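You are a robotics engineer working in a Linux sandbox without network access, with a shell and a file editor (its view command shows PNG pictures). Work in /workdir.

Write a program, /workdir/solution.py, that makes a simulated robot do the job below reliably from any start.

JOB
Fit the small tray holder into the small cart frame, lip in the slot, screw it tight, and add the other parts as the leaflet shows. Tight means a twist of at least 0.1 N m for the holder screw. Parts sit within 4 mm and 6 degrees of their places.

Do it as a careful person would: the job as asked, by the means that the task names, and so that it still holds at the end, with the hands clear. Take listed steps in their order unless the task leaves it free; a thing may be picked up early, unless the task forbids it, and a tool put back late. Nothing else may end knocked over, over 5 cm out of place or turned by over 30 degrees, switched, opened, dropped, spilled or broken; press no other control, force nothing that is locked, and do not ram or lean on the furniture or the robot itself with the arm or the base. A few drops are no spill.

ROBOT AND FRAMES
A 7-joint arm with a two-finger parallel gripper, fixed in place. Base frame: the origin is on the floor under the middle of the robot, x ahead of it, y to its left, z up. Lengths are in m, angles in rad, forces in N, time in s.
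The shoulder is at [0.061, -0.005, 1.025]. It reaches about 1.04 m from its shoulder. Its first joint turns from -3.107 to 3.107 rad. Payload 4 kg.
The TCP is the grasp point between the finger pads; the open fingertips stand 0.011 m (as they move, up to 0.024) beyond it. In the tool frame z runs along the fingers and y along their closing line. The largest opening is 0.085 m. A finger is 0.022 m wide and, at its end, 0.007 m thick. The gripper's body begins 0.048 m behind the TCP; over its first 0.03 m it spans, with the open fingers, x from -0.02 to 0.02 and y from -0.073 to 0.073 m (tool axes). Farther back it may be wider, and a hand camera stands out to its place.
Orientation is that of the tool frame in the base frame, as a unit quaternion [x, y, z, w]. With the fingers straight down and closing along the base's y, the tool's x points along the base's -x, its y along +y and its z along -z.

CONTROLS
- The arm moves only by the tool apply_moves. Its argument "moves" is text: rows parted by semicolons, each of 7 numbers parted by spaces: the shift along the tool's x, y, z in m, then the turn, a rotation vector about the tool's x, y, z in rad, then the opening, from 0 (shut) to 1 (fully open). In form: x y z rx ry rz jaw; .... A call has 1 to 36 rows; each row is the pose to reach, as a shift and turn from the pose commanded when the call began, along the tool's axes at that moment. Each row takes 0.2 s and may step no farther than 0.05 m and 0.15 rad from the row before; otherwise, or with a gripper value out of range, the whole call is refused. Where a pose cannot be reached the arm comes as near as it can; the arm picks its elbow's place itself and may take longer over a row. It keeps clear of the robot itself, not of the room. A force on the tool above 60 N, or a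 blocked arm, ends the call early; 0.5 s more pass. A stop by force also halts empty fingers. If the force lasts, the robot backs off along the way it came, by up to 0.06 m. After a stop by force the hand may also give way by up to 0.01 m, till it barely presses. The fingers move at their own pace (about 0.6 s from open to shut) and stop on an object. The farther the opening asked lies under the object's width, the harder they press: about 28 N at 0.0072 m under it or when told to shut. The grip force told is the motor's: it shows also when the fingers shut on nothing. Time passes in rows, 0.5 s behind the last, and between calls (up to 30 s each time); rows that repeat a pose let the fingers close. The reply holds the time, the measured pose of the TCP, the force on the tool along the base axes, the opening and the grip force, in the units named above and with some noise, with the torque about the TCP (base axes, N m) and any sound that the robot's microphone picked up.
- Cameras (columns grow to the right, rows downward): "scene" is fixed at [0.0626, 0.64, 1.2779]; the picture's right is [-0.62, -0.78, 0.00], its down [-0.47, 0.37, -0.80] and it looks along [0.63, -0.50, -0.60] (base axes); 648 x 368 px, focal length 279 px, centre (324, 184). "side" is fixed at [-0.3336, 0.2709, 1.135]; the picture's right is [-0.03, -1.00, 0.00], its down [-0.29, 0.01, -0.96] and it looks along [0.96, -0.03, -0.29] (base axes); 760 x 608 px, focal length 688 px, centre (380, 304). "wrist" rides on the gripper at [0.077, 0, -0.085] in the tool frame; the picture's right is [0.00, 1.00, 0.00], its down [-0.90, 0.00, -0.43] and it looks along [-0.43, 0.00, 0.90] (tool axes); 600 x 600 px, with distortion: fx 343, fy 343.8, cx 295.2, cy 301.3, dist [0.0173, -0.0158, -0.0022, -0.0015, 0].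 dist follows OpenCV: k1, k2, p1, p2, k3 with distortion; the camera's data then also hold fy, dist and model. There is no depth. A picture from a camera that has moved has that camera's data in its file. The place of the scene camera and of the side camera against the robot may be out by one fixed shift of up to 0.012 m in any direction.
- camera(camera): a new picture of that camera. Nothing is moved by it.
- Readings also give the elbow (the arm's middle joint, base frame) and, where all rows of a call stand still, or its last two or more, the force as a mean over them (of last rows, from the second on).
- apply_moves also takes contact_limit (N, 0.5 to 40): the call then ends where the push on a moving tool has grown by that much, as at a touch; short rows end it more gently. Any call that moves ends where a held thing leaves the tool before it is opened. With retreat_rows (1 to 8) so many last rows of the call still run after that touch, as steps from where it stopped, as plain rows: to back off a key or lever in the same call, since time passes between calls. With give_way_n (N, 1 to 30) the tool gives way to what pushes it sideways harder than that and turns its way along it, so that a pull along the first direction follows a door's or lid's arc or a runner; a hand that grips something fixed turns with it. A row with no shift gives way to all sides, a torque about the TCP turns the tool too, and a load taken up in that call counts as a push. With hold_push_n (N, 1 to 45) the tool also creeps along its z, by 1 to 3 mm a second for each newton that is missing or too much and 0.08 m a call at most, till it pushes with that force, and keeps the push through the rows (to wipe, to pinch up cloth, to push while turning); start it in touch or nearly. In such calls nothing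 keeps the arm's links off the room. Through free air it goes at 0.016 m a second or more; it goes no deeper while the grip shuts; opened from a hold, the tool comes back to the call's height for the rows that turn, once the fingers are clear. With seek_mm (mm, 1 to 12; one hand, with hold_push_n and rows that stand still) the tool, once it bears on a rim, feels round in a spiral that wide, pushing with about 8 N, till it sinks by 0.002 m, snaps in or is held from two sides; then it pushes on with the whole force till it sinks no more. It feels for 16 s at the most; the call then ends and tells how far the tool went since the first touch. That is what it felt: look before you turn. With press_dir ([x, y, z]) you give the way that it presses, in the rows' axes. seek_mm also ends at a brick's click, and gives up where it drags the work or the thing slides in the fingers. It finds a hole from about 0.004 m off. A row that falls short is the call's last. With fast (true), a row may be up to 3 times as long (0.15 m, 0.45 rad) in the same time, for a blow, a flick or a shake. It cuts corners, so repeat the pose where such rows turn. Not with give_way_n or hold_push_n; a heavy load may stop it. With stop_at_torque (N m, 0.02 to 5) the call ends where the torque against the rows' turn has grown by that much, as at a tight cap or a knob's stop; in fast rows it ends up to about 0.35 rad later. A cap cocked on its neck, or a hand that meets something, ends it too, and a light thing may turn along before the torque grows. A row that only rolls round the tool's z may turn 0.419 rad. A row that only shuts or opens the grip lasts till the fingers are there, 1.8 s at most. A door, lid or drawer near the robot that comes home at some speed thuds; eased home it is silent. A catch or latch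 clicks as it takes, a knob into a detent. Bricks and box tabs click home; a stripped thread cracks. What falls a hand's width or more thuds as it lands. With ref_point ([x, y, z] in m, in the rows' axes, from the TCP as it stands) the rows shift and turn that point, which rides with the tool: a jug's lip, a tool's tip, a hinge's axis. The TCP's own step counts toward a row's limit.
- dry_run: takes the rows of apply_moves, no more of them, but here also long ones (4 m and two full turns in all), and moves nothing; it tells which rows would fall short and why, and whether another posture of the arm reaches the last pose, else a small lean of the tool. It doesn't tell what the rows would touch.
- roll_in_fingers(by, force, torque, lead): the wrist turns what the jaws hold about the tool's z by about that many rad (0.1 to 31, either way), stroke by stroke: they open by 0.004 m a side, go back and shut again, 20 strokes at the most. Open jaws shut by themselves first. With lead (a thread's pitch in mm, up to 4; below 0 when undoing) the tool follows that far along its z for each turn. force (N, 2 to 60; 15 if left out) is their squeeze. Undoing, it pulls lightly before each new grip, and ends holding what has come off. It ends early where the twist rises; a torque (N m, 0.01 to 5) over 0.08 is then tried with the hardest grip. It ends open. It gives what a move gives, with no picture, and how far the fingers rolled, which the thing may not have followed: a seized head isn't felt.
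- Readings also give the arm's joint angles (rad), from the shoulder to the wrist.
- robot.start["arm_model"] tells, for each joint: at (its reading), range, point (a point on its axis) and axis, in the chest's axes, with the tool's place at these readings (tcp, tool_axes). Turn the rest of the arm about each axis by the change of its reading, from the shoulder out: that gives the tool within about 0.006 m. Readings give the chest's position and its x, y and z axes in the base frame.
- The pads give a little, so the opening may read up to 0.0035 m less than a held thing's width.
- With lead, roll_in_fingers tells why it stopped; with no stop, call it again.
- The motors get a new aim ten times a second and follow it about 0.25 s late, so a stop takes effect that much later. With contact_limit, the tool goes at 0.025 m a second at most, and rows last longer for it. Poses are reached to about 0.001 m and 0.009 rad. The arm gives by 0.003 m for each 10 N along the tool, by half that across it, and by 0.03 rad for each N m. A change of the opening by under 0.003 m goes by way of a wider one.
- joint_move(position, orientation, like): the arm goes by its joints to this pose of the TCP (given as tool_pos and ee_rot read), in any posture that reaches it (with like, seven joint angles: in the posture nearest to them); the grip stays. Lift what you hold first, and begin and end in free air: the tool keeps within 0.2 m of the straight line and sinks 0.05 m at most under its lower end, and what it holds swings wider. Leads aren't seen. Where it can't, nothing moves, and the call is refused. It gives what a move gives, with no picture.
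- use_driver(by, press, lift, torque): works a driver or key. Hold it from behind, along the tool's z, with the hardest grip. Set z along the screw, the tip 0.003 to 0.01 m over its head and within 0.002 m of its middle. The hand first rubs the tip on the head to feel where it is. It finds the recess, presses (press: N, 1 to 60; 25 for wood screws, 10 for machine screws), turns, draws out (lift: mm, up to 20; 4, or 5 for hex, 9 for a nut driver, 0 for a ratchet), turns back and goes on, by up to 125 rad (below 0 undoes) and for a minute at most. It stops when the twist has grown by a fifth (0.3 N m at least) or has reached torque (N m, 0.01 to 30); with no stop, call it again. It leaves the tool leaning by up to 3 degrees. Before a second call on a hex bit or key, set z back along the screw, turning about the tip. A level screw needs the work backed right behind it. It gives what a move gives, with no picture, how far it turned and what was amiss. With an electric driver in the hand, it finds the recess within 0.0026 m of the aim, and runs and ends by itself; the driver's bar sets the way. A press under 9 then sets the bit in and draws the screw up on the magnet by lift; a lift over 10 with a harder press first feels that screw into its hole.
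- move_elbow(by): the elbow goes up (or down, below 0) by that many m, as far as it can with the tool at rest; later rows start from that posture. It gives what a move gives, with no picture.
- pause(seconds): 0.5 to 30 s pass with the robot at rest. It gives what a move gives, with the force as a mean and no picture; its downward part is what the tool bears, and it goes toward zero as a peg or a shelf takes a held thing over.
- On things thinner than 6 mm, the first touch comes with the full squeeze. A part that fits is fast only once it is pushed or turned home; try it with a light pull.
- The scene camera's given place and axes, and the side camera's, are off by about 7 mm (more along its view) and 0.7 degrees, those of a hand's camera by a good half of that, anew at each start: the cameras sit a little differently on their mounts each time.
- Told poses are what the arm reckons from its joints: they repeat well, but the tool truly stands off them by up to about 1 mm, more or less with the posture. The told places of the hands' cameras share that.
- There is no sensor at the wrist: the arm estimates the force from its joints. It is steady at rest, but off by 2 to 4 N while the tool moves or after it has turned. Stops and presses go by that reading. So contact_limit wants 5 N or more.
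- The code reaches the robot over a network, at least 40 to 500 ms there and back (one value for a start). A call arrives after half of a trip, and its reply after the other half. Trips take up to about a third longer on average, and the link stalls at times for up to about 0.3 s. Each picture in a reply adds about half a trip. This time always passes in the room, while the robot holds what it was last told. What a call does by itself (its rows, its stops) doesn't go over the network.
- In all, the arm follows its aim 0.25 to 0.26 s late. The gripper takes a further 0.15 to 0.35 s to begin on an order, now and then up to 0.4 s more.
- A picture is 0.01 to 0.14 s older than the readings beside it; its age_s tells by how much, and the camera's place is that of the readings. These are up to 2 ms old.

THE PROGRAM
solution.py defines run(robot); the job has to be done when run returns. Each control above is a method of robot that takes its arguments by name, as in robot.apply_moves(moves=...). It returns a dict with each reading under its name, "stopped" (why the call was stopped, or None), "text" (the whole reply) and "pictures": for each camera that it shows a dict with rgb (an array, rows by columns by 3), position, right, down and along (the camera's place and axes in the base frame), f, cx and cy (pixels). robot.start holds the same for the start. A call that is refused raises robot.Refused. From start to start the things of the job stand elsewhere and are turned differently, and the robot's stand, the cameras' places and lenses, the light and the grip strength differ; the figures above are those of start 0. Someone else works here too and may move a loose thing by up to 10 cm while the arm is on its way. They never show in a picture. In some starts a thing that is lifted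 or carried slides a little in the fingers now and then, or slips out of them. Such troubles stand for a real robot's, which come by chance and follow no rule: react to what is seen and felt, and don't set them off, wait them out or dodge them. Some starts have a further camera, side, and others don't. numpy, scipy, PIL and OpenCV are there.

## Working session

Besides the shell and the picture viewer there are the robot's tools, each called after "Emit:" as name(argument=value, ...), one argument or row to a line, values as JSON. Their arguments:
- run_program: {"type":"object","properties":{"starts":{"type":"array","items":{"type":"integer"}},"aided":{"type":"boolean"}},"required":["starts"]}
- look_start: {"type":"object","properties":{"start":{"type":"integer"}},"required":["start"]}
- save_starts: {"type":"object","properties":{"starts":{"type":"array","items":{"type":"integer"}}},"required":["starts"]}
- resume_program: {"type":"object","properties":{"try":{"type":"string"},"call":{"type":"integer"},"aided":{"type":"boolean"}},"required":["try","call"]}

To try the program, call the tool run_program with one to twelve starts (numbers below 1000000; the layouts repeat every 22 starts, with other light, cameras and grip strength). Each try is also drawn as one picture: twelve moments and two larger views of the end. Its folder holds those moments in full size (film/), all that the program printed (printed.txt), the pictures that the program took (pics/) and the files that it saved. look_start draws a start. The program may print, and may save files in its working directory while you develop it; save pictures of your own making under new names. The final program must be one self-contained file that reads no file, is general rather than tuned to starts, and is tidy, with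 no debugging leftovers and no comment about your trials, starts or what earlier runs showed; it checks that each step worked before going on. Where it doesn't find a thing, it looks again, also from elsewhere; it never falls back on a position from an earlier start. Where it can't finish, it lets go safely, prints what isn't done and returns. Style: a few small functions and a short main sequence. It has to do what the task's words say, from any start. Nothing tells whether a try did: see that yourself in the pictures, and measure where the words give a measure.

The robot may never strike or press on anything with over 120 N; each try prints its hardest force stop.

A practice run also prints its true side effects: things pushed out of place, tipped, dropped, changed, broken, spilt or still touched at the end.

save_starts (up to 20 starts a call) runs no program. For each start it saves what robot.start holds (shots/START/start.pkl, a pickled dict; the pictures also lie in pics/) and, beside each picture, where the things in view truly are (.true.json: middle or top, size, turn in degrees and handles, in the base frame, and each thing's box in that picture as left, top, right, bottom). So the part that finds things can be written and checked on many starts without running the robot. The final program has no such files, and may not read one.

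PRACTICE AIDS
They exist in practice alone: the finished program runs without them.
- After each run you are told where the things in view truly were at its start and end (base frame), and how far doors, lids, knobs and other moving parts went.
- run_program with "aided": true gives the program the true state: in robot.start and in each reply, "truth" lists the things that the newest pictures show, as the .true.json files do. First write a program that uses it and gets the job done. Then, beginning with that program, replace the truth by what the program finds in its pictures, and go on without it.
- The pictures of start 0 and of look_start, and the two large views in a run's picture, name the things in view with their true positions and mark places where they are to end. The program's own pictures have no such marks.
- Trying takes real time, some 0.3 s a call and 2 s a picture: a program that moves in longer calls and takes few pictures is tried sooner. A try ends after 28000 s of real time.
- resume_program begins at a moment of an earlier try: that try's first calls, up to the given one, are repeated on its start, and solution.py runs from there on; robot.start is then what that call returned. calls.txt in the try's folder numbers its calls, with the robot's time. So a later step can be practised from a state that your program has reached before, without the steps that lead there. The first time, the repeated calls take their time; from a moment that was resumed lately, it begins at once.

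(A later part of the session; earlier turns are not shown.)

```bash
cd /workdir; cat dev/p7_job.py dev/p8_main.py
```

```text
# ---------------------------------------------------------------- looking round the bench

FRAME_LABEL = np.array([[(x, y, 83.7) for x in range(26, 62, 2)] for y in range(99, 109, 2)]) * MM
MOUNT_PLAY = (4, 4, 4, 0.5, 0.5, 0.5)
SURVEY = (-240, -50), (-470, -50), (-470, 200), (-240, 200), (0, 210), (260, 200), (490, 150), (490, -50), (260, -50), (0, -150)


class Bench:
    """Knows where the things are."""

    def __init__(self, robot):
        self.robot, self.arm, self.things = robot, Arm(robot), catalogue()
        (self.frame, self.block, self.leaflet, self.holder, self.tray, self.cup, self.foil,
         self.driver, self.strainer, self.clip, *self.screws) = self.things
        self.held = self.grip = self.planned = self.origin = self.share = None
        self.loose, self.given_way = list(SCREW_HOLES), []

    def others(self, thing=None):
        known = [(t.shape, t.pose) for t in self.things if t.pose is not None and t is not thing]
        return known + [(SURROUNDS, self.frame.pose)]

    def bodies(self):
        """What rides with the tool."""
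        return hand(np.eye(4), self.arm.width) + ([(self.held.shape, inv(self.grip.tool))] if self.held else [])

    def route(self, goal):
        """The stops on the way to a pose: by high places near the robot if something is in between."""
        arm = self.arm
        bodies = self.bodies() + hand(np.eye(4), arm.opening)[:self.held is None]

        def snags(stops):
            path = [T for start, stop in zip([None] + stops, stops) for T in arm.path(stop, 60, start)]
            hits = collides(bodies, [arm.aim] + path, self.others(self.held), 7)
            return sum(not reachable(T) for T in path) + hits * (3 if stops[1:] else 1000)

        routes = [[goal]] + [[high_place(arm.aim, lean), high_place(goal, lean), goal] for lean in (1, 0.5, 0)]
        return next((stops for stops in routes if not snags(stops)), None) or min(routes, key=snags)

    def travel(self, goal, exactly=True):
        """Go to a pose through free air."""
        arm = self.arm
        for stop in self.route(goal):
            stopped = arm.move(stop, 40)
            if arm.short and not close(arm.at, stop, 20, 10):
                stopped = arm.move(high_place(arm.aim)) or arm.swing(high_place(stop)) or arm.move(stop)
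            need(not stopped, stopped)
        if abs(arm.joints[2]) > 0.6:
            arm.read(self.robot.move_elbow(by=0.3))
        if exactly and not close(arm.at, goal, 1.5, 1.2):
            arm.go(goal)

    def look_at(self, point, distance, roll=0, lean=0):
        """A list with one view of a point, or with none if the hand cannot get there."""
        T = viewpoint(point, distance, roll, lean)
        if T is None or collides(self.bodies(), [T, T], self.others(), 15):
            return []
        self.travel(T, exactly=False)
        return [self.arm.look()]

    def find_frame(self):
        """Find the frame, and tell its rear by the label there."""
        arm, frame, views = self.arm, self.frame, []

        def view_from_afar(point, distance):
            arm.swing(viewpoint(point, distance, lean=8))
            self.robot.pause(seconds=0.5)
            return arm.look()

        for azimuth in (30, -30, 0, 60, -60):
            views.append(view_from_afar(apply(deg(z=azimuth), (0.55, 0, BENCH_Z)), 500))
            T = max(matches(frame, frame.rests, views, (pose((0.45, 0, BENCH_Z)), 0.45, 0.8), []), key=lambda m: m.score).pose
            if len(views) > 1 and viewpoint(T[:3, 3], 400) is not None:
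                view = view_from_afar(T[:3, 3], 400)
                fits = [fit(FRAME, U, [view], play=(15, 15, 5, 0, 0, 5), reach=16) for U in turns(T, 90)]
                T, share = max(fits, key=lambda f: f[1] + 2 * sample(view.tones, view.project(apply(f[0], FRAME_LABEL)))[..., 0].std())
                if share > 0.5:
                    frame.pose = pose((BENCH_Z - T[2, 3]) * UP) @ T
                    return view
        raise Fault("the frame is not to be seen")

    def take_stock(self):
        """Measure the frame from all sides, which also tells how the camera sits, and find everything else."""
        frame, views = self.frame, [self.find_frame()]
        for distance, roll, lean in ((330, 55, -10), (330, -125, 0), (330, 125, 0), (300, 0, 32)):
            views += self.look_at(apply(frame.pose, UP * 0.05), distance, roll, lean)
            frame.pose, _ = fit(FRAME, frame.pose, views, reach=16, mount_play=MOUNT_PLAY)
        for x, y in SURVEY:
            views += self.look_at((frame.pose @ mm(x, y))[:3, 3], 380)
        frame.pose, share = fit(FRAME, frame.pose, views, mount_play=MOUNT_PLAY)
        need(share > 0.5, "the frame could not be measured")
        block = frame.pose @ mm(-275, 100)
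        self.block.pose, _ = fit(BLOCK, block, nearest_views(views, BLOCK, block, []), reach=16)
        for thing in self.things[2:]:
            area = (frame.pose @ mm(0, 300), 0.36, 0.2) if thing is self.leaflet else (frame.pose @ mm(0, 80), 0.59, 0.32)
            match = best_match(thing, matches(thing, thing.rests, views, area, self.others()), views, self.others())
            thing.pose = match and match.pose
        for thing in self.things[3:]:
            if thing.pose is None:
                self.seek(thing)

    def seek(self, thing):
        """Look for a thing anew: where it was last, then all over the bench."""
        points, last = [(self.frame.pose @ mm(x, y))[:3, 3] for x, y in ((0, 0), *SURVEY)], None
        if thing.pose is not None:
            last = np.r_[thing.middle()[:2], BENCH_Z + 0.04]
            points = [last] + sorted(points, key=lambda point: norm(point - last)) + [last]
        self.arm.opening = 85
        for point in points:
            views = [view for roll, lean in ((-100, -12), (0, 22), (100, -12)) for view in self.look_at(point, 300, roll, lean)]
            if match := views and search(thing, point, point is last, views, self.others(thing)[:-1]):
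                thing.pose = thing.spun(match.pose)
                thing.seated = any(thing.near(seat, 12 + 4 * thing.wobble, 40) for seat in thing.seats)
                return
        raise Fault(f"the {thing.name} is not to be seen")

    def confirm(self, thing):
        """Look at a thing: False if it is not where it is thought to be; else its pose is refined."""
        view, others = self.arm.look(), self.others(thing)
        if thing.blurs(thing.pose) or len(view.outline(thing.shape, thing.pose, others)) < 20:
            return True
        T, share = thing.refit([view], others)
        if share > 0.52:
            thing.pose = T
        return share > 0.52


# ---------------------------------------------------------------- handling

TRIES = 8
ROUGHLY = 10, 5  # mm and degrees


class Worker(Bench):
    def pick(self, thing, grip, slant=UP):
        arm = self.arm
        arm.opening = grip.free
        self.travel(cruise(thing.pose @ grip.tool @ STAND_OFF, hand(np.eye(4), grip.free), slant, thing.top(thing.pose)))
        arm.ease(thing.pose @ grip.tool @ STAND_OFF)
        need(self.confirm(thing), f"the {thing.name} is not where it was")
        arm.go(thing.pose @ grip.tool @ STAND_OFF)
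        need(arm.feel(thing.pose @ grip.tool, 3) < 2.5, f"something is in the way to the {thing.name}")
        if grip.margin < 0:  # beside a wall: feel how far over the thing the pads can go
            arm.move(arm.aim @ mm(4 * np.sign(apply(inv(arm.aim), thing.middle())[0])), 0.2, contact_limit=6)
        if arm.jaw(grip.squeeze) < min(0.5 * grip.width, 4):
            arm.jaw(grip.free)
            raise Fault(f"the fingers missed the {thing.name}")
        tool = grip.tool @ pose((inv(thing.pose @ grip.tool) @ arm.at)[:3, 3] * [1, 0, 1])
        self.held, self.planned, self.grip = thing, grip, grip._replace(tool=tool)
        self.origin = thing.pose, self.frame if thing.seated else None
        thing.home = thing.pose if thing.home is None else thing.home

    def check_hold(self):
        """See that the held thing is still there, and how it sits in the fingers; returns the view."""
        arm, thing, tool, view = self.arm, self.held, self.grip.tool, self.arm.look()
        if thing is self.clip and 15 < arm.width < self.grip.width - 2:
            tool = squared(thing.shape, tool, arm.width)
        pads = arm.at @ mm(z=fingertip(arm.width) - 5)
        thing.pose, self.share = thing.in_hand(arm.at @ inv(tool), pads, view, self.others(thing))
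        self.grip = self.grip._replace(tool=inv(thing.pose) @ arm.at)
        if arm.width < min(0.5 * self.grip.width, 4) or (self.grip.squeeze and self.share < 0.45):
            self.held = None
            raise Fault(f"the {thing.name} left the fingers")
        return view

    def lift(self, slant=UP):
        out = self.held.pose[:3, 2] if self.held.seated else slant
        self.arm.ease(pose(out * self.held.rise * MM) @ self.held.pose @ self.planned.tool, 15)
        self.held.seated = False
        self.arm.go(cruise(self.arm.aim, self.bodies(), slant), 15, ROUGHLY)

    def line_up(self, goal, base, height):
        """Hold the thing so many mm over its goal and look at both; returns the corrected goal."""
        self.arm.ease(mm(z=height) @ goal @ self.grip.tool)
        view = self.check_hold()
        if base:
            T, share = fit(base.shape, base.pose, [view], self.others(base), (1, 1, 0, 0, 0, 0.1), pose(goal[:3, 3]), 12)
            if share > 0.52:
                goal, base.pose = T @ inv(base.pose) @ goal, T
        return goal

    def approach(self, goals, seated):
        """Take the held thing over the goal that best suits its hold; returns that goal and the slant to leave by."""
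        thing = self.held
        for _ in range(3):
            ways = [(access(thing, T, self.planned, self.others(thing), seated), T) for T in goals]
            way, goal = min(ways, key=lambda pair: pair[0].cost + 10 * thing.top(pair[1]) / MM)
            need(way.cost < np.inf, f"the {thing.name} cannot be put there as it is held")
            thing.seats += (goal,) * seated
            self.travel(cruise(mm(z=thing.rise) @ goal @ self.grip.tool, self.bodies(), way.slant))
            self.check_hold()
            if close(self.grip.tool, self.planned.tool, 6, 6):
                break
            if not seated:
                slipped = goal @ self.planned.tool @ inv(self.grip.tool)
                goals = [*goals, pose(max(0, BENCH_Z - thing.bottom(slipped)) * UP) @ slipped]
            self.planned = self.grip
        return goal, way.slant

    def place(self, goals, base=None):
        """Lower the held thing onto the bench, or into its seat in `base`, and let go."""
        arm, thing = self.arm, self.held
        goal, slant = self.approach(goals, base is not None)
        for along_pads in (0, 0, 4, -4):
            goal = self.line_up(goal, base, thing.rise)
            tool, arm.heard = mm(*np.cross(arm.aim[:3, 1], UP) * along_pads + thing.hover * UP) @ goal @ self.grip.tool, ""
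            arm.go(mm(z=thing.rise - 5) @ tool, 5)
            gap = arm.feel(tool, 2)
            if gap > thing.drop + 1.5 and not thing.drags:
                gap = arm.peck(tool) if thing is self.driver else arm.seek_hole(tool)
            if gap < thing.drop + 1.5 and ((thing, base) != (self.clip, self.frame) or arm.snap_in(tool)):
                return self.release(goal, base is not None, slant)
        raise Fault(f"the {thing.name} does not go down into its place")

    def drag(self, goal, slant):
        """Slide the held thing over the bench, and let go."""
        for T in track(self.arm.aim, mm(z=1) @ goal @ self.grip.tool)[4::4]:
            self.arm.ease(T, 15)
        self.release(goal, False, slant)

    def release(self, goal, seated, slant=UP):
        """Let go, draw back, and see that the thing stays at the goal."""
        arm, thing = self.arm, self.held
        arm.heard = ""
        arm.jaw(self.grip.free)
        thing.pose, thing.seated, self.held = goal, seated, None
        thing.seats += (goal,) * seated
        arm.go(arm.aim @ STAND_OFF, 8)
        seen = self.confirm(thing)
        arm.go(cruise(arm.aim, self.bodies(), slant, thing.top(goal)), 20, ROUGHLY)
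        if not (seen and thing.sits(goal)) or "pop" in arm.heard:
            raise Astray(f"the {thing.name} does not sit as it should")

    def bring(self, thing, goals, base=None, holds=None):
        """Take a thing to one of the goals; False if there is no way to do so."""
        for _ in range(3):
            moves = plan(thing, holds or thing.grips, goals, self.others(thing), base is not None)
            if not moves:
                return False
            move = moves[0]
            self.pick(thing, move.grip, move.slant_out)
            if not move.slide:
                self.lift(move.slant_out)
            if len(moves) == 1:
                self.place(goals, base)
                return True
            with suppress(Astray):
                if move.slide:
                    self.drag(move.goal, move.slant_in)
                else:
                    self.place([move.goal])
            self.seek(thing)
        return False

    def clear_spots(self, thing, T):
        """Free spots for a thing near a pose, outside the frame."""
        return list(islice((U for U in free_spots(thing.shape, T, self.others(thing), 18) if not self.in_frame(U)), 60))

    def set_aside(self, thing):
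        """Take a thing to where it is easier to get at: upright into its hole in the block, or else into the open.

        What lies face down is tilted until it tips over by itself.
        """
        if thing.small and self.bring(thing, turns(self.block.pose @ thing.parking, 1), self.block):
            return
        ways = [(thing.laid(), thing.grips)]
        if thing.small:
            ways += [(mm(z=2) @ thing.laid(), thing.rough_grips(self.frame.pose, *kind)) for kind in (FROM_ALL_SIDES, ALONG_A_WALL)]
        if thing.pose[2, 2] < -0.3 and thing is not self.driver:
            ways[0] = mm(z=3) @ thing.laid(lying(thing.shape, 120 if thing.pose[2, 2] < -0.9 else 25)), thing.grips
        with suppress(Astray):
            if not any(self.bring(thing, self.clear_spots(thing, T), holds=holds) for T, holds in ways if holds):
                self.edge_out(thing)
        self.seek(thing)

    def edge_out(self, thing):
        """Slide a thing half way toward a free spot, so that it can be held in other ways."""
        others = self.others(thing)
        for spot in islice(free_spots(thing.shape, thing.laid(), others), 30):
            if not thing.near(spot, 10, 180) and (move := slide(thing, track(thing.pose, spot)[8], others)):
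                self.pick(thing, move.grip, move.slant_out)
                return self.drag(move.goal, move.slant_in)
        raise Blocked(f"the hand cannot get at the {thing.name}")

    def make_room(self, thing):
        """Set aside the loose part that lies nearest to a thing, if there is one that has not given way before."""
        for gap, other in product((15, 40, 80), self.things):
            if (other.grips and not other.seated and other not in (thing, *self.given_way)
                    and touching((other.shape, other.pose), [(thing.shape, thing.pose)], gap)):
                self.given_way.append(other)
                self.seek(other)
                with suppress(Blocked):
                    return self.attempt(self.set_aside, other)

    def in_frame(self, T):
        return abs(apply(inv(self.frame.pose), T[:3, 3])[:2]).max() < 126 * MM

    def put(self, thing, base, seat, holds=None):
        """Put a thing into its seat in another, unless it sits there."""
        for _ in range(5):
            goals = turns(base.pose @ seat, thing.symmetry)
            if (thing.seated and thing.sits(goals[0]) and thing is not self.clip) or self.bring(thing, goals, base, holds):
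                return
            self.set_aside(thing)
        raise Fault(f"the {thing.name} cannot be brought in")

    def havens(self, thing):
        """Goals and bases where a held thing is safe: where it came from or in the block, else on the open bench."""
        T, base = self.origin
        yield (turns(self.block.pose @ thing.parking, 1), self.block) if thing.small and upright(T) else ([T], base)
        yield self.clear_spots(thing, thing.home)[:10], None

    def let_go(self):
        """Set down what is held, where it is safe, and draw the hand back."""
        arm, thing = self.arm, self.held
        for goals, base in self.havens(thing) if thing else []:
            with suppress(Fault, self.robot.Refused):
                self.check_hold()
                arm.feel(cruise(arm.aim, self.bodies()), 5, 10)
                self.place(goals, base)
            if not self.held:
                break
        with suppress(Fault, self.robot.Refused):
            if self.held:
                arm.feel(pose((BENCH_Z - lowest(self.bodies(), arm.aim)) * UP) @ arm.aim, 3, 6)
        if thing:
            thing.pose, self.held = arm.at @ inv(self.grip.tool) if self.held else thing.pose, None
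            arm.jaw(self.grip.free)
        if lowest(self.bodies(), arm.aim) < CRUISE_Z - 2 * MM:
            back = arm.aim @ STAND_OFF
            for goal in (back, cruise(back, self.bodies(), back[:3, 2] / back[2, 2])):
                with suppress(Fault):
                    arm.feel(goal, 5, 15)

    def withdraw(self):
        """Let go of everything and take the hand well clear of the work."""
        with suppress(Fault, self.robot.Refused):
            self.let_go()
            self.travel(high_place(self.arm.aim))

    def attempt(self, step, thing, *details):
        """Do a step with a thing; after a mishap, find the thing again and start over."""
        for tries in range(1, TRIES + 1):
            try:
                return step(thing, *details)
            except (Fault, self.robot.Refused) as trouble:
                self.let_go()
                if tries == TRIES:
                    raise
                if isinstance(trouble, Blocked):
                    self.make_room(thing)
            self.seek(thing)

    # ------------------------------------------------------------ the steps of the job

    def clear_frame(self):
        """Take out the parts that lie in the frame, where the holder would shut them in."""
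        def ease_of_grip(thing):
            return min(access(thing, thing.pose, grip, self.others(thing), False).cost for grip in thing.grips)

        while inside := [thing for thing in self.things if thing.grips and self.in_frame(thing.pose)]:
            self.attempt(self.set_aside, min(inside, key=ease_of_grip) if inside[1:] else inside[0])

    def start_screw(self, screw, hole):
        """Put a screw into its hole and run it down with the fingers."""
        arm = self.arm
        if not (screw.seated and self.in_frame(screw.pose)):
            self.put(screw, self.frame, hole)
        self.pick(screw, min(FROM_ABOVE, key=lambda grip: strain(screw.pose @ grip.tool)))
        start, depth, down = arm.aim, 0, False
        for _ in range(10):
            reply = self.robot.roll_in_fingers(by=10, force=15, torque=0.04, lead=PITCH)
            stopped, rolled = arm.read(reply), reply["fingers rolled"]
            depth = min(depth + PITCH * rolled / (2 * np.pi), THREAD)
            if down := "twist" in stopped and (depth > THREAD - 0.5 or rolled < 1):
                break
            arm.jaw(self.grip.free)
            arm.feel(mm(z=min(0, 2.7 - depth)) @ start, 2)
        self.release(self.frame.pose @ hole @ mm(z=-THREAD), True)
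        need(down, f"the {screw.name} does not run down")

    def tighten(self, hole):
        """Turn the screw in a hole with the held screwdriver until the twist is reached."""
        arm = self.arm
        head = min(turns(self.frame.pose @ hole @ mm(z=22 - THREAD), 1), key=lambda T: strain(T @ self.grip.tool))
        self.travel(cruise(head @ self.grip.tool, self.bodies()))
        for _ in range(4):
            self.check_hold()
            head = self.line_up(head, self.frame, 11)
            need(self.share > 0.55 and close(self.grip.tool, self.planned.tool, 18, 30) and self.grip.tool[2, 2] < -np.cos(4 * DEG),
                 "the screwdriver sits askew in the fingers")
            ready = mm(z=7) @ head @ pose(turn=turn_of(self.planned.tool)) @ pose(-inv(self.grip.tool)[:3, 3])
            arm.go(ready, 5)
            stopped = arm.read(self.robot.use_driver(by=20, press=10, lift=4, torque=0.4))
            arm.ease(mm(z=(ready - arm.aim)[2, 3] / MM + 2) @ arm.aim, 20)
            if "twist" in stopped:
                return
        raise Fault("a screw does not get tight")

    def drive_screws(self, driver):
        """Stand the screwdriver in the clip's hole, so that it can be taken from behind, and tighten the screws."""
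        if self.loose:
            if not driver.seated:
                self.put(driver, self.frame, DRIVER_STAND, [grip for grip in driver.grips if not grip.cost])
            stand = max(turns(self.frame.pose @ DRIVER_STAND, 1), key=lambda T: T[:3, 0] @ driver.pose[:3, 0])
            self.pick(driver, min(FROM_BEHIND, key=lambda grip: strain(driver.pose @ grip.tool)))
            self.lift()
            while self.loose:
                self.tighten(self.loose[-1])
                self.loose.pop()
            self.place([stand], self.frame)

    def put_back(self, driver):
        """Lay the screwdriver where it was found. While it stands, it may be taken by any of its four sides."""
        middle = pose(driver.shape.middle)
        for tries in range(6):
            if close(driver.pose @ middle, driver.home @ middle, 20, 15) or self.bring(driver, [driver.home]):
                return
            if driver.seated and tries < 4:
                driver.pose = driver.pose @ deg(z=90)
            else:
                self.set_aside(driver)
        raise Fault("the screwdriver cannot be put back")


def steps(w):
    return [
        ("find the parts", w.take_stock),
        ("clear the frame", w.clear_frame),
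        ("fit the holder", lambda: w.attempt(w.put, w.holder, w.frame, mm(z=47))),
        ("put in the first screw", lambda: w.attempt(w.start_screw, w.screws[0], SCREW_HOLES[0])),
        ("put in the second screw", lambda: w.attempt(w.start_screw, w.screws[1], SCREW_HOLES[1])),
        ("tighten the screws", lambda: w.attempt(w.drive_screws, w.driver)),
        ("put the screwdriver back", lambda: w.attempt(w.put_back, w.driver)),
        ("hang in the cup", lambda: w.attempt(w.put, w.cup, w.holder, mm(z=-26.8))),
        ("lay in the foil insert", lambda: w.attempt(w.put, w.foil, w.holder, mm(z=-25.3))),
        ("lay on the drip tray", lambda: w.attempt(w.put, w.tray, w.holder, mm(z=18.9))),
        ("put in the strainer", lambda: w.attempt(w.put, w.strainer, w.tray, mm(z=-5))),
        ("push in the hose clip", lambda: w.attempt(w.put, w.clip, w.frame, CLIP_HOLE, PRESSING))]


def run(robot):
    worker = Worker(robot)
    todo = steps(worker)
    try:
        while todo:
            todo[0][1]()
            del todo[0]
    except (Fault, robot.Refused) as trouble:
        print(f"Stopped: {trouble}. Not done: {', '.join(name for name, _ in todo)}.")
    worker.withdraw()
```

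```bash
cd /workdir; cat dev/p5_things.py dev/p6_plan.py
```

```text
# ---------------------------------------------------------------- the things and how to hold them

Grip = namedtuple("Grip", "tool width free squeeze cost margin", defaults=[1.5])


def either_way(values):
    return sorted({*values, *(-value for value in values)})


def grips(point, headings, leans, width, free, squeeze=0, depth=0, cost=0):
    """Holds with the fingertips at a point of a thing, or a depth past it. The openings are in mm; `free` lets go."""
    return [Grip(mm(*point) @ facing(heading) @ deg(y=lean) @ mm(z=depth - fingertip(width)), width, free, squeeze, cost)
            for heading in headings for lean in either_way(leans)]


def variants(shape, holds):
    """The holds, shifted and leaned a little for tight corners, as far as the pads still meet the thing."""
    for grip, shift, lean in product(holds, (0, -6, 6), (0, 5)):
        tip = mm(z=fingertip(grip.width))
        T = grip.tool @ tip @ deg(y=lean) @ mm(shift)
        x, y, z = apply(inv(T), shape.points).T / MM
        if 2 * abs(y[(abs(x) < 8.5) & (z < -2.5)]).max(initial=0) > 0.8 * grip.width:
            yield grip._replace(tool=T @ inv(tip), cost=grip.cost + 2 * abs(shift))


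def squared(shape, tool, width):
    """A hold after the thing has turned about its own axis between the closing fingers, down to a width."""
    return deg(z=min(range(-60, 61), key=lambda a: abs(np.ptp(shape.points @ (deg(z=a) @ tool)[:3, 1]) / MM + 0.7 - width)
                     + abs(a) / 20)) @ tool


def wall_grips(x, y, z, width, squeeze=0, sides=(0, 20)):
    """Holds on the four walls of a pan, to slide it over the bench. At a cost, they lean sideways about its rim."""
    pivot = mm(z=fingertip(width) - 7)
    return [grip._replace(tool=grip.tool @ pivot @ deg(x=side) @ inv(pivot), cost=3 * abs(side))
            for sign, lean, side in product((-1, 1), LEANS, either_way(sides))
            for point, headings in (((sign * x, 0, z), ACROSS_X), ((0, sign * y, z), ACROSS_Y))
            for grip in grips(point + UP * lean / 6, headings, [lean], width, width + 16, squeeze)]


def low_grips(rest, z, width, free, height=1.3):
    """Holds on a lying thing, so far along its axis, with the fingers' lower corners just over the bench.

    Those that hide its tip from the camera have a cost.
    """
    x, y, _ = apply(rest, (0, 0, z * MM))
    return [Grip(inv(rest) @ pose((x, y, height * MM)) @ facing(heading) @ mm(lean / 45 * 11 - corner) @ deg(y=lean)
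                 @ mm(corner, 0, -fingertip(width)), width, free, 0, 0 if heading else 25)
            for heading in ACROSS_Y for corner in (-11, 11) for lean in np.sign(corner) * np.array([0, 15, 32, 42, 52, 60])]


def lying(shape, tilt, spin=0):
    """A tilted shape, with its middle over the origin and its lowest point at that level."""
    R = deg(y=tilt) @ deg(z=spin)
    points = apply(R, shape.points)
    return pose(-np.r_[(points.min(0) + points.max(0))[:2] / 2, points[:, 2].min()]) @ R


@dataclass(eq=False)
class Thing:
    name: str
    shape: Shape
    symmetry: int = 360              # degrees after which it looks the same
    rests: tuple = (np.eye(4),)      # how it may have been laid on the bench
    falls: tuple = ()                # how else it may lie after a fall
    tint: tuple = (0, -0.6, -1.1)    # how it differs from the bench: brightness, redness, yellowness
    level: float = 0.75              # the share of its height at which that shows best
    least: float = 0.12              # the weakest match that counts
    clear: float = 0.5               # the least share of its outline that has to show
    shiny: bool = False
    grips: tuple = ()
    drags: tuple = ()
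    rise: float = 25                 # mm that take it out of its seat
    hover: float = 0                 # mm over its place at which it is let go
    drop: float = 3                  # mm by which it may stop short of that
    wobble: float = 0                # degrees by which it may lean in its seat
    parking: np.ndarray = None       # its hole in the wooden block
    pose: np.ndarray = None
    home: np.ndarray = None          # where it was first taken from
    seats: tuple = ()                # the seats that it has been taken to
    seated: bool = False

    @property
    def small(self):
        return self.parking is not None

    def period(self, rest):
        """After how many degrees round the vertical it looks the same, lying so."""
        return self.symmetry if abs(rest[2, 2]) > 0.95 else 360

    def middle(self):
        return apply(self.pose, self.shape.middle)

    def top(self, T):
        return apply(T, self.shape.points)[:, 2].max()

    def bottom(self, T):
        return apply(T, self.shape.points)[:, 2].min()

    def refit(self, views, others):
        """Its pose as the views show it, if it has hardly moved, and the share of its outline that they confirm."""
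        lean = self.wobble * self.seated
        return fit(self.shape, self.pose, views, others, (4, 4, 0, lean, lean, 5), pose(self.middle()), 24 if lean else 12)

    def in_hand(self, was, pads, view, others):
        """Its pose between the pads, where it may have slid or swivelled, and the share of its outline that the view confirms."""
        head_on = abs(unit((view.camera - was)[:3, 3]) @ was[:3, 2]) > 0.93
        if self.blurs(was) or (self.shiny and head_on):
            return was, 1.0
        loose = (0.3, 0.5, 0.5, 5, 3, 3) if self.small else (self.shape.radius * 20, 0.5, 3, 1, 6, 3)
        T, share = fit(self.shape, was, [view], others, HELD_FIRMLY if self.small else loose, pads)
        T = T if share > 0.6 else was
        found = [Match(T, share, 1.15 * share * len(view.outline(self.shape, T, others)))]
        for slip in SLIPS + LONG_SLIPS * (self.shape is DRIVER):
            T, part = fit(self.shape, pads @ slip @ inv(pads) @ was, [view], others, loose, pads, 16)
            if part > max(0.65, share + 0.12) and abs((inv(pads) @ T @ inv(was) @ pads)[1, 3]) < 4 * MM:
                found.append(Match(T, part, part * len(view.outline(self.shape, T, others))))
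        return max(found, key=lambda match: match.score)[:2]

    def spun(self, T):
        """Of the poses that look like a given one, that which keeps its last heading, or lies the way its holds are drawn."""
        def likeness(U):
            if abs(U[2, 2]) > 0.95 and self.pose is not None:
                return U[:3, 0] @ self.pose[:3, 0]
            return max(R[2, :3] @ U[2, :3] for R in [*self.rests, *self.falls])

        return max(turns(T, self.symmetry), key=likeness)

    def blurs(self, T):
        """Whether, at a pose, it mirrors its ground so that its outline does not show."""
        return self.shiny and abs(T[2, 2]) < 0.5

    def near(self, goal, shift, turn):
        """Whether it is within so many mm and degrees of a pose, or of one that looks the same."""
        middle = pose(self.shape.middle)
        return any(close(self.pose @ middle, goal @ deg(z=a) @ middle, shift, turn) for a in range(0, 360, self.symmetry))

    def sits(self, goal):
        return self.near(goal, 3.5 + self.wobble, 5 + self.wobble) if self.seated else self.near(goal, 8, 30)

    def laid(self, tilted=None):
        """The pose on the bench that is most like its present one, or a tilted one that faces the same way."""
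        rest = max([*self.rests, *self.falls], key=lambda R: R[2, :3] @ self.pose[2, :3])
        T = self.pose @ inv(rest)
        return pose((*T[:2, 3], BENCH_Z), np.arctan2(T[1, 0] - T[0, 1], T[0, 0] + T[1, 1]) * UP) @ (rest if tilted is None else tilted)

    def rough_grips(self, axes, headings, leans, sides, shifts, margin):
        """Holds on a small thing as it lies, good enough to take it into the open. The hand may lean sideways too."""
        points, holds = apply(self.pose, self.shape.points), []
        middle, ground = pose(points.mean(0), turn_of(axes)), points[:, 2].min()
        ground += (0.6 + margin * (ground > BENCH_Z + 10 * MM)) * MM
        for heading, lean, side, shift in product(headings, *map(either_way, (leans, sides, shifts))):
            corner = 11 * np.sign(lean)
            T = middle @ facing(heading) @ mm(shift + lean / 45 * 11 - corner, 0, 5) @ deg(y=lean) @ deg(x=side) @ mm(corner)
            span = apply(inv(T), points)[:, 1] / MM
            width = np.ptp(span)
            T = T @ mm(0, span.min() + width / 2, -fingertip(width))
            T = pose(max(0, ground - lowest(hand(np.eye(4), width + 9), T)) * UP) @ T
            x, _, z = apply(inv(T), points).T / MM
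            covered = np.mean((abs(x) < (13 if margin < 0 else 11)) & (z < fingertip(width) - 1))
            if covered > 0.15:
                holds.append(Grip(inv(self.pose) @ T, width, width + 9, 0, 2 * width + abs(side) + 200 * (1 - covered), margin))
        return holds


ACROSS_Y, ACROSS_X, ROUND, LEANS = (0, 180), (90, 270), range(0, 360, 15), (0, 10, 20, 30, 40)
ACROSS_CORNERS = (20, 25), (40, 100), (55, 45), (70, 20)  # angle and cost: near its diagonal, the clip slides along the pads
FROM_ALL_SIDES = ROUND, (0, 22, 45), (0, 22, 45), [0], 1.5
ALONG_A_WALL = ACROSS_X + ACROSS_Y, (0, 3, 6, 12), (0, 15, 30), (6, 9, 11, 13, 14.5), -0.3
HELD_FIRMLY = 0.12, 0.5, 0.2, 5, 0.7, 3
SLIPS = [mm(z=5), deg(x=12), deg(x=-12), *map(mm, either_way((0, 4.5, 10))), *(deg(y=a) for a in either_way((7, 14, 22)))]
LONG_SLIPS = [mm(z=15) @ deg(y=a) for a in either_way((0, 7, 14))]
SCREW_HOLES = mm(-58, -99, 75), mm(58, -99, 75)
CLIP_HOLE = mm(106, 0, 76.8)
DRIVER_STAND = mm(106, 0, 0)
PITCH, THREAD = 1.0, 5.7  # mm: how far a screw goes in with each turn, and in all
FROM_ABOVE = grips((0, 0, 15), ROUND, [0], 10.6, 22)
PRESSING = grips((0, 0, 23), ACROSS_Y, (0, 10), 27.4, 39)
FROM_BEHIND = grips((0, 0, 156), ACROSS_Y, [0], 33, 52)


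def catalogue():
    """All things, in the order in which they are sought."""
    screw, driver = lying(SCREW, 80.5), mm(z=-1.3) @ lying(DRIVER, 86.7)
    clip, clip_on_edge = lying(CLIP, 90), lying(CLIP, 90, 90)
    return [
        Thing("frame", FRAME, 90, tint=(-1, -0.5, -0.5), least=0),
        Thing("block", BLOCK),
        Thing("leaflet", LEAFLET, 1, [deg(z=a) for a in (-8, -4, 0, 4, 8)], level=0, least=0, clear=0.25),
        Thing("tray holder", HOLDER, drop=5, grips=grips((0, 91.2, 33.5), ACROSS_Y, (0, 8, 16, 28), 26, 38),
              drags=[grip for x in (-84, 84) for grip in grips((x, -40, 48), ACROSS_X, LEANS, 1.5, 18)]),
        Thing("drip tray", TRAY, drags=wall_grips(80.5, 75.5, 23.5, 1.5, sides=[0]),
              grips=[grip for a in LEANS[:3] for grip in grips((0, -68, 32.5 + a / 6), ACROSS_Y, [a], 12, 28)]),
        Thing("grease cup", CUP, 180, drags=wall_grips(50.5, 40.5, 22, 9),
              grips=grips((0, 0, 7), ACROSS_Y, LEANS[:3], 48, 38, 56) + grips((0, 0, 7), ACROSS_X, LEANS[:3], 67, 57, 75)),
        Thing("foil insert", FOIL, 180, hover=3, drags=wall_grips(45.6, 35.6, 25, 6, 9),
              grips=[grip for x, a in product((0, -20, 20), LEANS[:4])
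                     for grip in grips((x, 0, 27 + a / 6), ACROSS_Y, [a], 77, 85, 75.85, cost=4 * abs(x))]),
        Thing("screwdriver", DRIVER, 1, [driver], tint=(-0.5, -1, -0.2), rise=98, wobble=3,
              grips=low_grips(driver, 152, 33, 50, 3)),
        Thing("strainer", STRAINER, 1, falls=(lying(STRAINER, 126.7), lying(STRAINER, 180)), tint=(0, 0, 1), level=0.35,
              parking=mm(68, 0, 7),
              grips=grips((0, 0, 17.5), ROUND, LEANS, 14, 27) + grips((0, 0, 8), ACROSS_Y, range(70, 181, 10), 40, 52, depth=4)),
        Thing("hose clip", CLIP, 180, (np.eye(4), clip), (clip_on_edge, lying(CLIP, 180)), (0, 0.7, -0.3), parking=mm(18, 0, 4.8),
              grips=grips((0, 0, 23), ACROSS_X, LEANS, 17.4, 29) + grips((0, 0, 23), ACROSS_Y, (*LEANS, 150, 180), 27.4, 39)
              + [grip for a, cost in ACROSS_CORNERS for grip in grips((0, 0, 24), (a, -a, 180 + a, 180 - a), LEANS, 31, 40, cost=cost)]
              + low_grips(clip, 24, 27.4, 39) + low_grips(clip_on_edge, 24, 17.4, 29, 5)),
        *(Thing(name, SCREW, 1, falls=(screw, lying(SCREW, 180)), level=0.85, least=0.14, clear=0.72, shiny=True,
                drop=2, parking=mm(x, 0, 4),
                grips=[grip for a in LEANS for grip in grips((0, 0, max(14.5, 12 + a / 7)), ROUND, [a], 10.6, 22)]
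                + low_grips(screw, 19.5, 10.6, 22, 0.5) + grips((0, 0, 13), ACROSS_Y, (150, 180), 5.7, 18))
          for name, x in (("first screw", -28), ("second screw", -72)))]


# ---------------------------------------------------------------- planning

CRUISE_Z = BENCH_Z + 122 * MM
STAND_OFF = mm(z=-45)
Way = namedtuple("Way", "cost slant")
Move = namedtuple("Move", "cost grip goal slant_out slant_in slide")
NO_WAY = Way(np.inf, UP)
SLANTS = np.array([(0.25, 0, 1), (-0.25, 0, 1), (0, 0.25, 1), (0, -0.25, 1)])


def collides(bodies, path, obstacles, margin):
    """Whether bodies that ride with the tool come within a margin (mm) of an obstacle along a path."""
    for (A, B), (shape, T), (other, U) in product(zip(path, path[1:]), bodies, obstacles):
        A, B = inv(U) @ A @ T, inv(U) @ B @ T
        a, b = apply(A, shape.middle), apply(B, shape.middle)
        if norm((a + b) / 2 - other.middle) < shape.radius + other.radius + norm(b - a) / 2 + margin * MM and (
                other.cuts(apply(A, shape.points), apply(B, shape.points), margin * MM).any()
                or shape.cuts(apply(inv(A), other.points), apply(inv(B), other.points), margin * MM).any()):
            return True
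    return False


def touching(body, obstacles, margin):
    return collides([body], [np.eye(4)] * 2, obstacles, margin)


def lowest(bodies, T):
    return min(apply(T @ U, shape.points)[:, 2].min() for shape, U in bodies)


def cruise(T, bodies, slant=UP, over=0):
    """The pose, along a slant from the given one, at which the bodies pass over the frame and over a height.

    It leans a little toward the robot if that brings it within reach.
    """
    T = pose(max(0, max(CRUISE_Z, over + 20 * MM) - lowest(bodies, T)) * slant) @ T
    inward = unit(np.cross(T[:3, 3] - SHOULDER, UP)) @ T[:3, :3]
    return max((T @ deg(*inward * lean) for lean in (0, 2, 4)), key=lambda U: (reachable(U), reachable(U, barely=True)))


def high_place(T, lean=0.0):
    """A pose like the given one, but high over the bench, near the robot, and with a share of its lean."""
    azimuth, radius, _, roll = polar(T)[:4]
    return from_polar(azimuth, min(radius, 0.48), BENCH_Z + 0.33, np.clip(roll, -2.6, 2.6), *lean * polar(T)[4:])


def strain(T):
    """How awkward a tool pose is, counted in degrees of lean."""
    if T[2, 2] > -0.45 or not reachable(T, barely=True):
        return np.inf
    return norm(polar(T)[4:]) / DEG + 1.5 * polar(T)[3] ** 2 + 150 * (not reachable(T))


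def access(thing, T, grip, others, seated, lifted=True):
    """The best way for the hand to come to a thing at a pose, and to leave with it.

    Things are set down, and taken out of seats, plumb; else the whole way may slant.
    """
    tool, empty = T @ grip.tool, hand(np.eye(4), max(grip.free, grip.width))
    if strain(tool) == np.inf or lowest(hand(np.eye(4), grip.width), tool) < BENCH_Z + 0.3 * MM:
        return NO_WAY
    load, back, raised = [(thing.shape, inv(grip.tool))], tool @ STAND_OFF, mm(z=thing.rise) @ tool
    plumb, scrape = lifted and (seated or T is not thing.pose), min(2, thing.shape.radius / MM / 20 - 1)
    if plumb and not seated and collides(load, [mm(z=4) @ tool, raised], others, scrape - 1):
        return NO_WAY
    costs = {grip.margin: 40, 4: 15, 9: 0}
    for margin in list(costs):
        if collides(empty, [back, mm(z=margin + thing.drop * seated) @ tool, raised][:2 + plumb], others, margin):
            costs = {m: cost for m, cost in costs.items() if m < margin}
            break
    for margin, slant in product(reversed(costs), [UP, tool[:3, 2] / tool[2, 2], *SLANTS]):
        start = raised if plumb else pose(12 * MM * slant) @ tool
        legs = [[back, cruise(back, empty, slant, thing.top(T))], [start, cruise(start, empty + load, slant)]][:1 + lifted]
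        if (all(reachable(U, barely=not reachable(tool)) for leg in legs for U in leg)
                and not any(collides(empty, leg, others, margin) for leg in legs)
                and not (lifted and collides(load, legs[1], others, scrape - 2 * seated))):
            return Way(strain(tool) + costs[margin] + grip.cost, slant)
    return NO_WAY


def carry(holds, start, goals, way):
    """The best move that lifts a thing, by one of the holds, from a pose to one of the goals."""
    first, best = [(strain(start @ grip.tool) + 2 * grip.cost, grip) for grip in holds], None
    pairs = [(cost + strain(goal @ grip.tool), grip, goal) for cost, grip in first
             if cost < np.inf and (len(goals) < 20 or way(start, grip) is not NO_WAY) for goal in goals]
    for least, grip, goal in sorted(pairs, key=lambda pair: pair[0]):
        bound = best.cost if best else np.inf
        if least < bound and way(start, grip).cost < bound and way(start, grip).cost + way(goal, grip).cost < bound:
            out, end = way(start, grip), way(goal, grip)
            best = Move(out.cost + end.cost, grip, goal, out.slant, end.slant, False)
    return best


def track(start, goal):
    """Poses along the straight line between two poses."""
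    return [pose(k * (goal - start)[:3, 3]) @ start @ pose(turn=k * turn_of(inv(start) @ goal)) for k in np.linspace(0, 1, 17)]


def slide(thing, goal, others):
    """The best move that slides a thing over the bench to a goal."""
    path = [mm(z=5) @ T for T in track(thing.pose, goal)[::2]]
    if not thing.drags or collides([(thing.shape, np.eye(4))], path[1:], others, 2):
        return None
    for grip in sorted([*thing.grips, *thing.drags], key=lambda g: g.cost + strain(thing.pose @ g.tool) + strain(goal @ g.tool)):
        tools = [T @ grip.tool for T in path]
        if all(map(reachable, tools)) and not collides(hand(np.eye(4), grip.width), tools, others, 3):
            out, end = (access(thing, T, grip, others, False, lifted=False) for T in (thing.pose, goal))
            if out.cost + end.cost < np.inf:
                return Move(out.cost + end.cost, grip, goal, out.slant, end.slant, True)


def free_spots(shape, T, others, room=10):
    """Poses on the bench round a given one where a shape has room, the nearest first."""
    middle, steps = apply(T, shape.middle), [k * (37 + 2 * abs(k)) for k in range(-8, 9)]
    for x, y, turn in sorted(product(steps, steps, (0, 30, -30, 60, -60, 90, -90)), key=lambda s: norm(np.array(s))):
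        U = mm(x, y) @ pose(middle) @ deg(z=turn) @ pose(-middle) @ T
        if not collides([(shape, np.eye(4))], [U, mm(z=130) @ U], others, room):
            yield U


def plan(thing, holds, goals, others, seated):
    """The moves that take a thing to one of the goals by one of the holds: directly, or with a change of grip on the bench."""
    known = {}

    def way(T, grip):
        key = (*np.rint((T @ grip.tool).ravel() * 1e4), grip.free)
        if key not in known:
            known[key] = access(thing, T, grip, others, thing.seated if T is thing.pose else seated and any(T is U for U in goals))
        return known[key]

    def by_way_of_bench(first_holds):
        first_holds = [grip for grip in first_holds if way(thing.pose, grip).cost < np.inf]
        for spot in islice(free_spots(thing.shape, near, others), 150 if first_holds or thing.drags else 0):
            last = carry(holds, spot, goals, way)
            first = last and (carry(first_holds, thing.pose, [spot], way) or slide(thing, spot, others))
            if first:
                return [first, last]
        return []

    near = goals[0] if thing.seated else thing.laid()
    steady = not (thing.seated and seated) and (not thing.small or not upright(near))
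    for choice in (list, lambda some: list(variants(thing.shape, some))):
        direct = carry(choice(holds), thing.pose, goals, way)
        if moves := [direct] if direct else steady and by_way_of_bench(choice(thing.grips)):
            return moves
    return []


def turns(T, symmetry):
    """A pose, turned by multiples of so many degrees."""
    return [T @ deg(z=a) for a in range(0, 360, max(symmetry, 30))]
```

```bash
cd /workdir; cat dev/p4_arm.py; cat dev/d.sh; sh dev/d.sh 061_start82 "does not go down" 30 220 | head -50
```

```text
# ---------------------------------------------------------------- the arm

class Fault(Exception):
    """A step did not work out."""


class Astray(Fault):
    """A thing did not stay as it was put."""


class Blocked(Fault):
    """The hand cannot get at a thing."""


def need(condition, trouble):
    if not condition:
        raise Fault(trouble)


def fingertip(width):
    """How far the fingertips stand beyond the TCP (mm) at an opening (mm)."""
    return np.sqrt(57.15 ** 2 - (width / 2 - 5.4) ** 2) - 32.45


@lru_cache(None)
def fingers(width):
    h, t = width / 2, fingertip(width)
    return Shape(faint=mirrored(
        box(-11, 11, h, h + 7.5, t - 20, t), box(-11, 11, h, h + 14, t - 38, t - 22) + oblong(-7, 7, h, h + 12, t - 6),
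        oblong(-14, 14, h, h + 18, t - 36) + oblong(-20, 20, h, h + 21, t - 44) + oblong(-14, 14, h, h + 32, t - 46)
        + oblong(-20, 20, 6, 24, -95) + box(-14, 14, 6, 68, -95, -62 - h / 3), axis=1)
        + [box(-20, 20, -40, 40, -95, -55), ring(39, -75) + ring(39, -100)], step=5)


WRIST = Shape(faint=[ring(40, -88) + ring(52, -97) + ring(52, -330), box(40, 104, -24, 24, -130, -76)], step=10)


def hand(T, width):
    return [(fingers(round(width)), T), (WRIST, T)]


def facing(heading):
    """Fingers straight down, with the camera toward a heading (degrees)."""
    return deg(z=heading) @ deg(x=180)


def polar(T):
    """A tool pose as azimuth, radius, height, roll against the azimuth, and lean about two axes."""
    x, y, _ = T[:3, 3] - SHOULDER
    quat = Rotation.from_matrix((T @ facing(0))[:3, :3]).as_quat()
    azimuth, heading = np.arctan2(y, x), 2 * np.arctan2(quat[2], quat[3])
    return np.r_[azimuth, np.hypot(x, y), T[2, 3], wrap(heading - azimuth), turn_of(facing(heading / DEG).T @ T)[:2]]


def from_polar(azimuth, radius, height, roll, *lean):
    return (pose(SHOULDER * [1, 1, 0], azimuth * UP) @ pose((radius, 0, height))
            @ facing(roll / DEG) @ pose(turn=(*lean, 0)))


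def reachable(T, barely=False):
    """Whether the arm, elbow up, takes a tool pose well inside its joints' ranges, or barely inside them."""
    wrist = T[:3, 3] - HAND_LENGTH * T[:3, 2] - SHOULDER
    span, (most_span, most_roll) = norm(wrist), (0.734, 3.035) if barely else (0.728, 3.0)
    if not 0.258 < span < most_span or abs(polar(T)[3]) > 3.0:
        return False
    pitch = np.arccos(wrist[2] / span) + np.arccos((span ** 2 + FOREARM ** 2 - UPPER_ARM ** 2) / (2 * span * FOREARM))
    R = (pose(turn=np.arctan2(wrist[1], wrist[0]) * UP) @ pose(turn=(0, pitch, 0))).T @ T
    return abs(np.arctan2(R[1, 2], R[0, 2])) < 1.9 and R[2, 2] > np.cos(1.97) and abs(np.arctan2(R[2, 1], R[2, 0])) < most_roll


def viewpoint(point, distance, roll=0, lean=0):
    """A tool pose that shows a point from a distance (mm), leaning as near to `lean` as the arm reaches."""
    x, y, _ = point - SHOULDER
    for more in sorted(range(-25, 61, 5), key=abs):
        T = (pose(point, np.arctan2(y, x) * UP) @ deg(y=-lean - more) @ facing(roll)
             @ mm(0.12 * distance - 77, 0, 85 - distance))
        if reachable(T):
            return T


class Arm:
    """Moves, grips and looks. `at` is the measured pose of the tool and `aim` the commanded one."""

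    def __init__(self, robot):
        self.robot, self.mount, self.opening, self.aim, self.heard = robot, np.eye(4), 85, None, ""
        self.read(robot.start)

    def read(self, reply):
        self.at = pose(reply["tool_pos"], Rotation.from_quat(reply["ee_rot"]).as_rotvec())
        self.width, self.joints = reply["grip_width"] / MM, reply["joint angles"]
        self.short = any(key.startswith("out of reach") for key in reply)
        self.heard += str(reply.get("heard") or "")
        aim = self.at if self.aim is None else self.aim
        self.aim = (pose(np.clip((aim - self.at)[:3, 3], -0.6 * MM, 0.6 * MM)) @ self.at
                    @ pose(turn=np.clip(turn_of(inv(self.at) @ aim), -0.006, 0.006)))
        return reply.get("stopped") or ""

    def rows(self, poses, **options):
        steps = [inv(self.aim) @ T for T in poses]
        moves = "; ".join(" ".join(f"{v:.6f}" for v in (*T[:3, 3], *turn_of(T), self.opening / 85)) for T in steps)
        reply = self.robot.apply_moves(moves=moves, **options)
        self.aim = poses[-1]
        return self.read(reply)

    def path(self, goal, step, start=None):
        """Poses that lead to the goal round the robot's column, without overwinding the wrist."""
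        a, b = polar(self.aim if start is None else start), polar(goal)
        if start is None:
            a[3] = b[3] + wrap(a[3] - b[3]) if abs(wrap(a[3] - b[3])) < 0.15 else self.joints[6] + wrap(a[3] - self.joints[6])
        change = b - a
        shift = norm(change[:3] * [max(a[1], b[1]), 1, 1])
        turn = np.hypot(change[0] + change[3], norm(change[4:]))
        count = int(max(shift / (step * MM), turn / 0.11)) + 1
        return [from_polar(*(a + change * k / count)) for k in range(1, count + 1)]

    def move(self, goal, step=35, **options):
        """Go toward a pose in steps of so many mm; returns why the arm was stopped, if it was."""
        while True:
            poses = self.path(goal, step) + [goal]
            stopped = self.rows(poses[:26], **options)
            if stopped or self.short or len(poses) <= 26:
                return stopped

    def go(self, goal, step=35, within=(1.5, 1.2)):
        """Go to a pose that has to be reached within so many mm and degrees."""
        for _ in range(3):
            stopped = self.move(goal, step)
            need(not stopped, stopped)
            if close(self.at, goal, *within):
                return
        raise Fault("a pose is out of reach")

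    def feel(self, goal, step, limit=8):
        """Go toward a pose until something is touched; returns how many mm are left."""
        left = np.inf
        while True:
            need("left the tool" not in self.move(goal, step, contact_limit=limit), "the held thing fell")
            before, left = left, norm((self.at - goal)[:3, 3]) / MM
            if left < 1.5 or left > before - 2:
                return left

    def ease(self, goal, limit=10):
        """Go gently to a pose that has to be reached."""
        need(self.feel(goal, 5, limit) < 3, "the hand met something on its way")

    def seek_hole(self, goal):
        """Feel for a hole under the held thing and push it in; returns how many mm it stays over the goal."""
        self.rows([self.aim] * 3, hold_push_n=8, seek_mm=3, press_dir=(-UP @ self.aim[:3, :3]).tolist())
        gap = (self.at - goal)[2, 3] / MM
        self.rows([mm(z=3) @ self.aim])
        return gap

    def peck(self, goal):
        """Probe round the spot where the held thing has met a rim, until it goes in; returns how many mm it stays over the goal."""
        clear = mm(z=2) @ self.aim
        for k in range(1, 13):
            shift = mm(*0.8 * np.sqrt(k) * deg(z=137.5 * k)[:2, 0])
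            self.rows([pose((clear - self.aim)[2, 3] * UP) @ self.aim] * 2 + [shift @ clear])
            if (gap := self.feel(shift @ goal, 2)) < 10:
                break
        return gap

    def snap_in(self, goal):
        """Press the held thing home, with the arm as a spring; returns whether it has snapped."""
        self.rows([mm(z=-depth) @ goal for depth in (1, 4, 6, 8, 10, 10, 10, 6, 3)])
        return self.heard.endswith("snap")

    def swing(self, goal):
        """Go to a pose in free air by the joints, so that the elbow stands straight up."""
        azimuth, _, _, roll, *_ = polar(goal).tolist()
        reply = self.robot.joint_move(position=goal[:3, 3].tolist(), like=[azimuth, 0.4, 0, 1.4, 0, 1.3, roll],
                                      orientation=Rotation.from_matrix(goal[:3, :3]).as_quat().tolist())
        self.aim = goal
        return self.read(reply)

    def jaw(self, opening):
        self.opening = opening
        if self.rows([self.aim]):
            self.rows([self.aim] * 4)
        return self.width

    def look(self):
        picture = self.robot.camera(camera="wrist")["pictures"]["wrist"]
        return View(picture, self.mount, hand(self.at, self.width)[:1])


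# d.sh RUN from-pattern [n] : compact log from a pattern on
sed -n "/$2/,\$p" /workdir/runs/$1/log.txt | grep -vE "move_elbow|^   base|^   w |SEEK|match [a-z ]* None|'heard': 'thud'" | sed -E "s/(first|second) screw/scr/g; s/(\[.[01]\.[0-9]+.)[^]]*\]/\1]/; s/  */ /g; s/\[ /[/g; s/ \]/]/g; s/(-?[0-9]+)\.[0-9]?([] ])/\1\2/g; s/'//g; s/roll.lean //; s/moved \[[^]]*\] //; s/stopped in row [0-9]+: //; s/the force on the tool changed.*/force/" | cut -c1-${4:-130} | head -${3:-20}
 @127 FAULT the tray holder does not go down into its place 
 @128 hold tray holder w26 [0.88] [-0 -0 -0 0 0 0] TRUE d[-1 0 -0] t1
 @133 hold tray holder w26 [0.92] [0 0 -0 -0 -0 0] TRUE d[-1 -0 0] t4
 @133 over [-290 -87 0] y0 t0 [53 1 8]
 @135 hold tray holder w26 [0.89] [-0 0 0 -0 0 -0] TRUE d[-1 -0 -0] t0
 release at [-290 -87 0] y0 t0.3
 @140 confirm tray holder 0.91 [-291 -87 0] y0 t0 TRUE d[-1 0 0] t0
 match tray holder [-291 -87 0] y0 t0 0.90/0.56 TRUE d[-0] t0
 @149 pick tray holder [-291 -87 0] y0 t0 [53 0 8] w 26
 @152 confirm tray holder 0.92 [-291 -87 -0] y0 t0 TRUE d[-1 0 0] t0
 @159 hold tray holder w26 [0.91] [0 0 -1 1 -0 0] TRUE d[-2 0 -0] t1
 @159 over [-0 0 47] y-0 t0 [77 1 8]
 @161 hold tray holder w26 [0.94] [0 -0 0 -0 -0 -0] TRUE d[-1 0 -1] t0
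 @163 apply_moves [3 92 111] [-0.7,] 0.026 {stopped: force
 @164 apply_moves [3 92 111] [-0.8,] 0.026 {stopped: force
 @166 hold tray holder w26 [0.92] [-0 -0 -0 -0 0 -0] TRUE d[-2 0 -0] t0
 @170 apply_moves [3 93 111] [0.0, 0.2, -2] 0.026 {stopped: force
 @171 apply_moves [3 93 111] [-1.8,] 0.026 {stopped: force
 @174 hold tray holder w26 [0.92] [0 0 -0 -0 0 0] TRUE d[-2 0 0] t0
 @176 apply_moves [5 93 113] [0.6, 2.8, -5] 0.026 {stopped: force
 @180 hold tray holder w26 [0.92] [0 0 -0 0 -0 0] TRUE d[-2 0 -0] t0
 @182 apply_moves [0 92 115] [-1.2,] 0.026 {stopped: force
 @183 apply_moves [0 93 115] [-1.6,] 0.026 {stopped: force
 @183 FAULT the tray holder does not go down into its place 
 @184 hold tray holder w26 [0.94] [-0 0 0 -0 0 -0] TRUE d[-2 -0 -0] t0
 @189 hold tray holder w26 [0.92] [0 -0 -1 0 -0 0] TRUE d[-1 -0 0] t4
 @189 over [-291 -87 -0] y0 t0 [53 1 8]
 @191 hold tray holder w26 [0.95] [-0 0 0 -0 0 0] TRUE d[-1 -0 0] t0
 release at [-291 -86 0] y0 t0.0
 @196 confirm tray holder 0.92 [-291 -87 -0] y0 t0 TRUE d[-1 -0 0] t0
```

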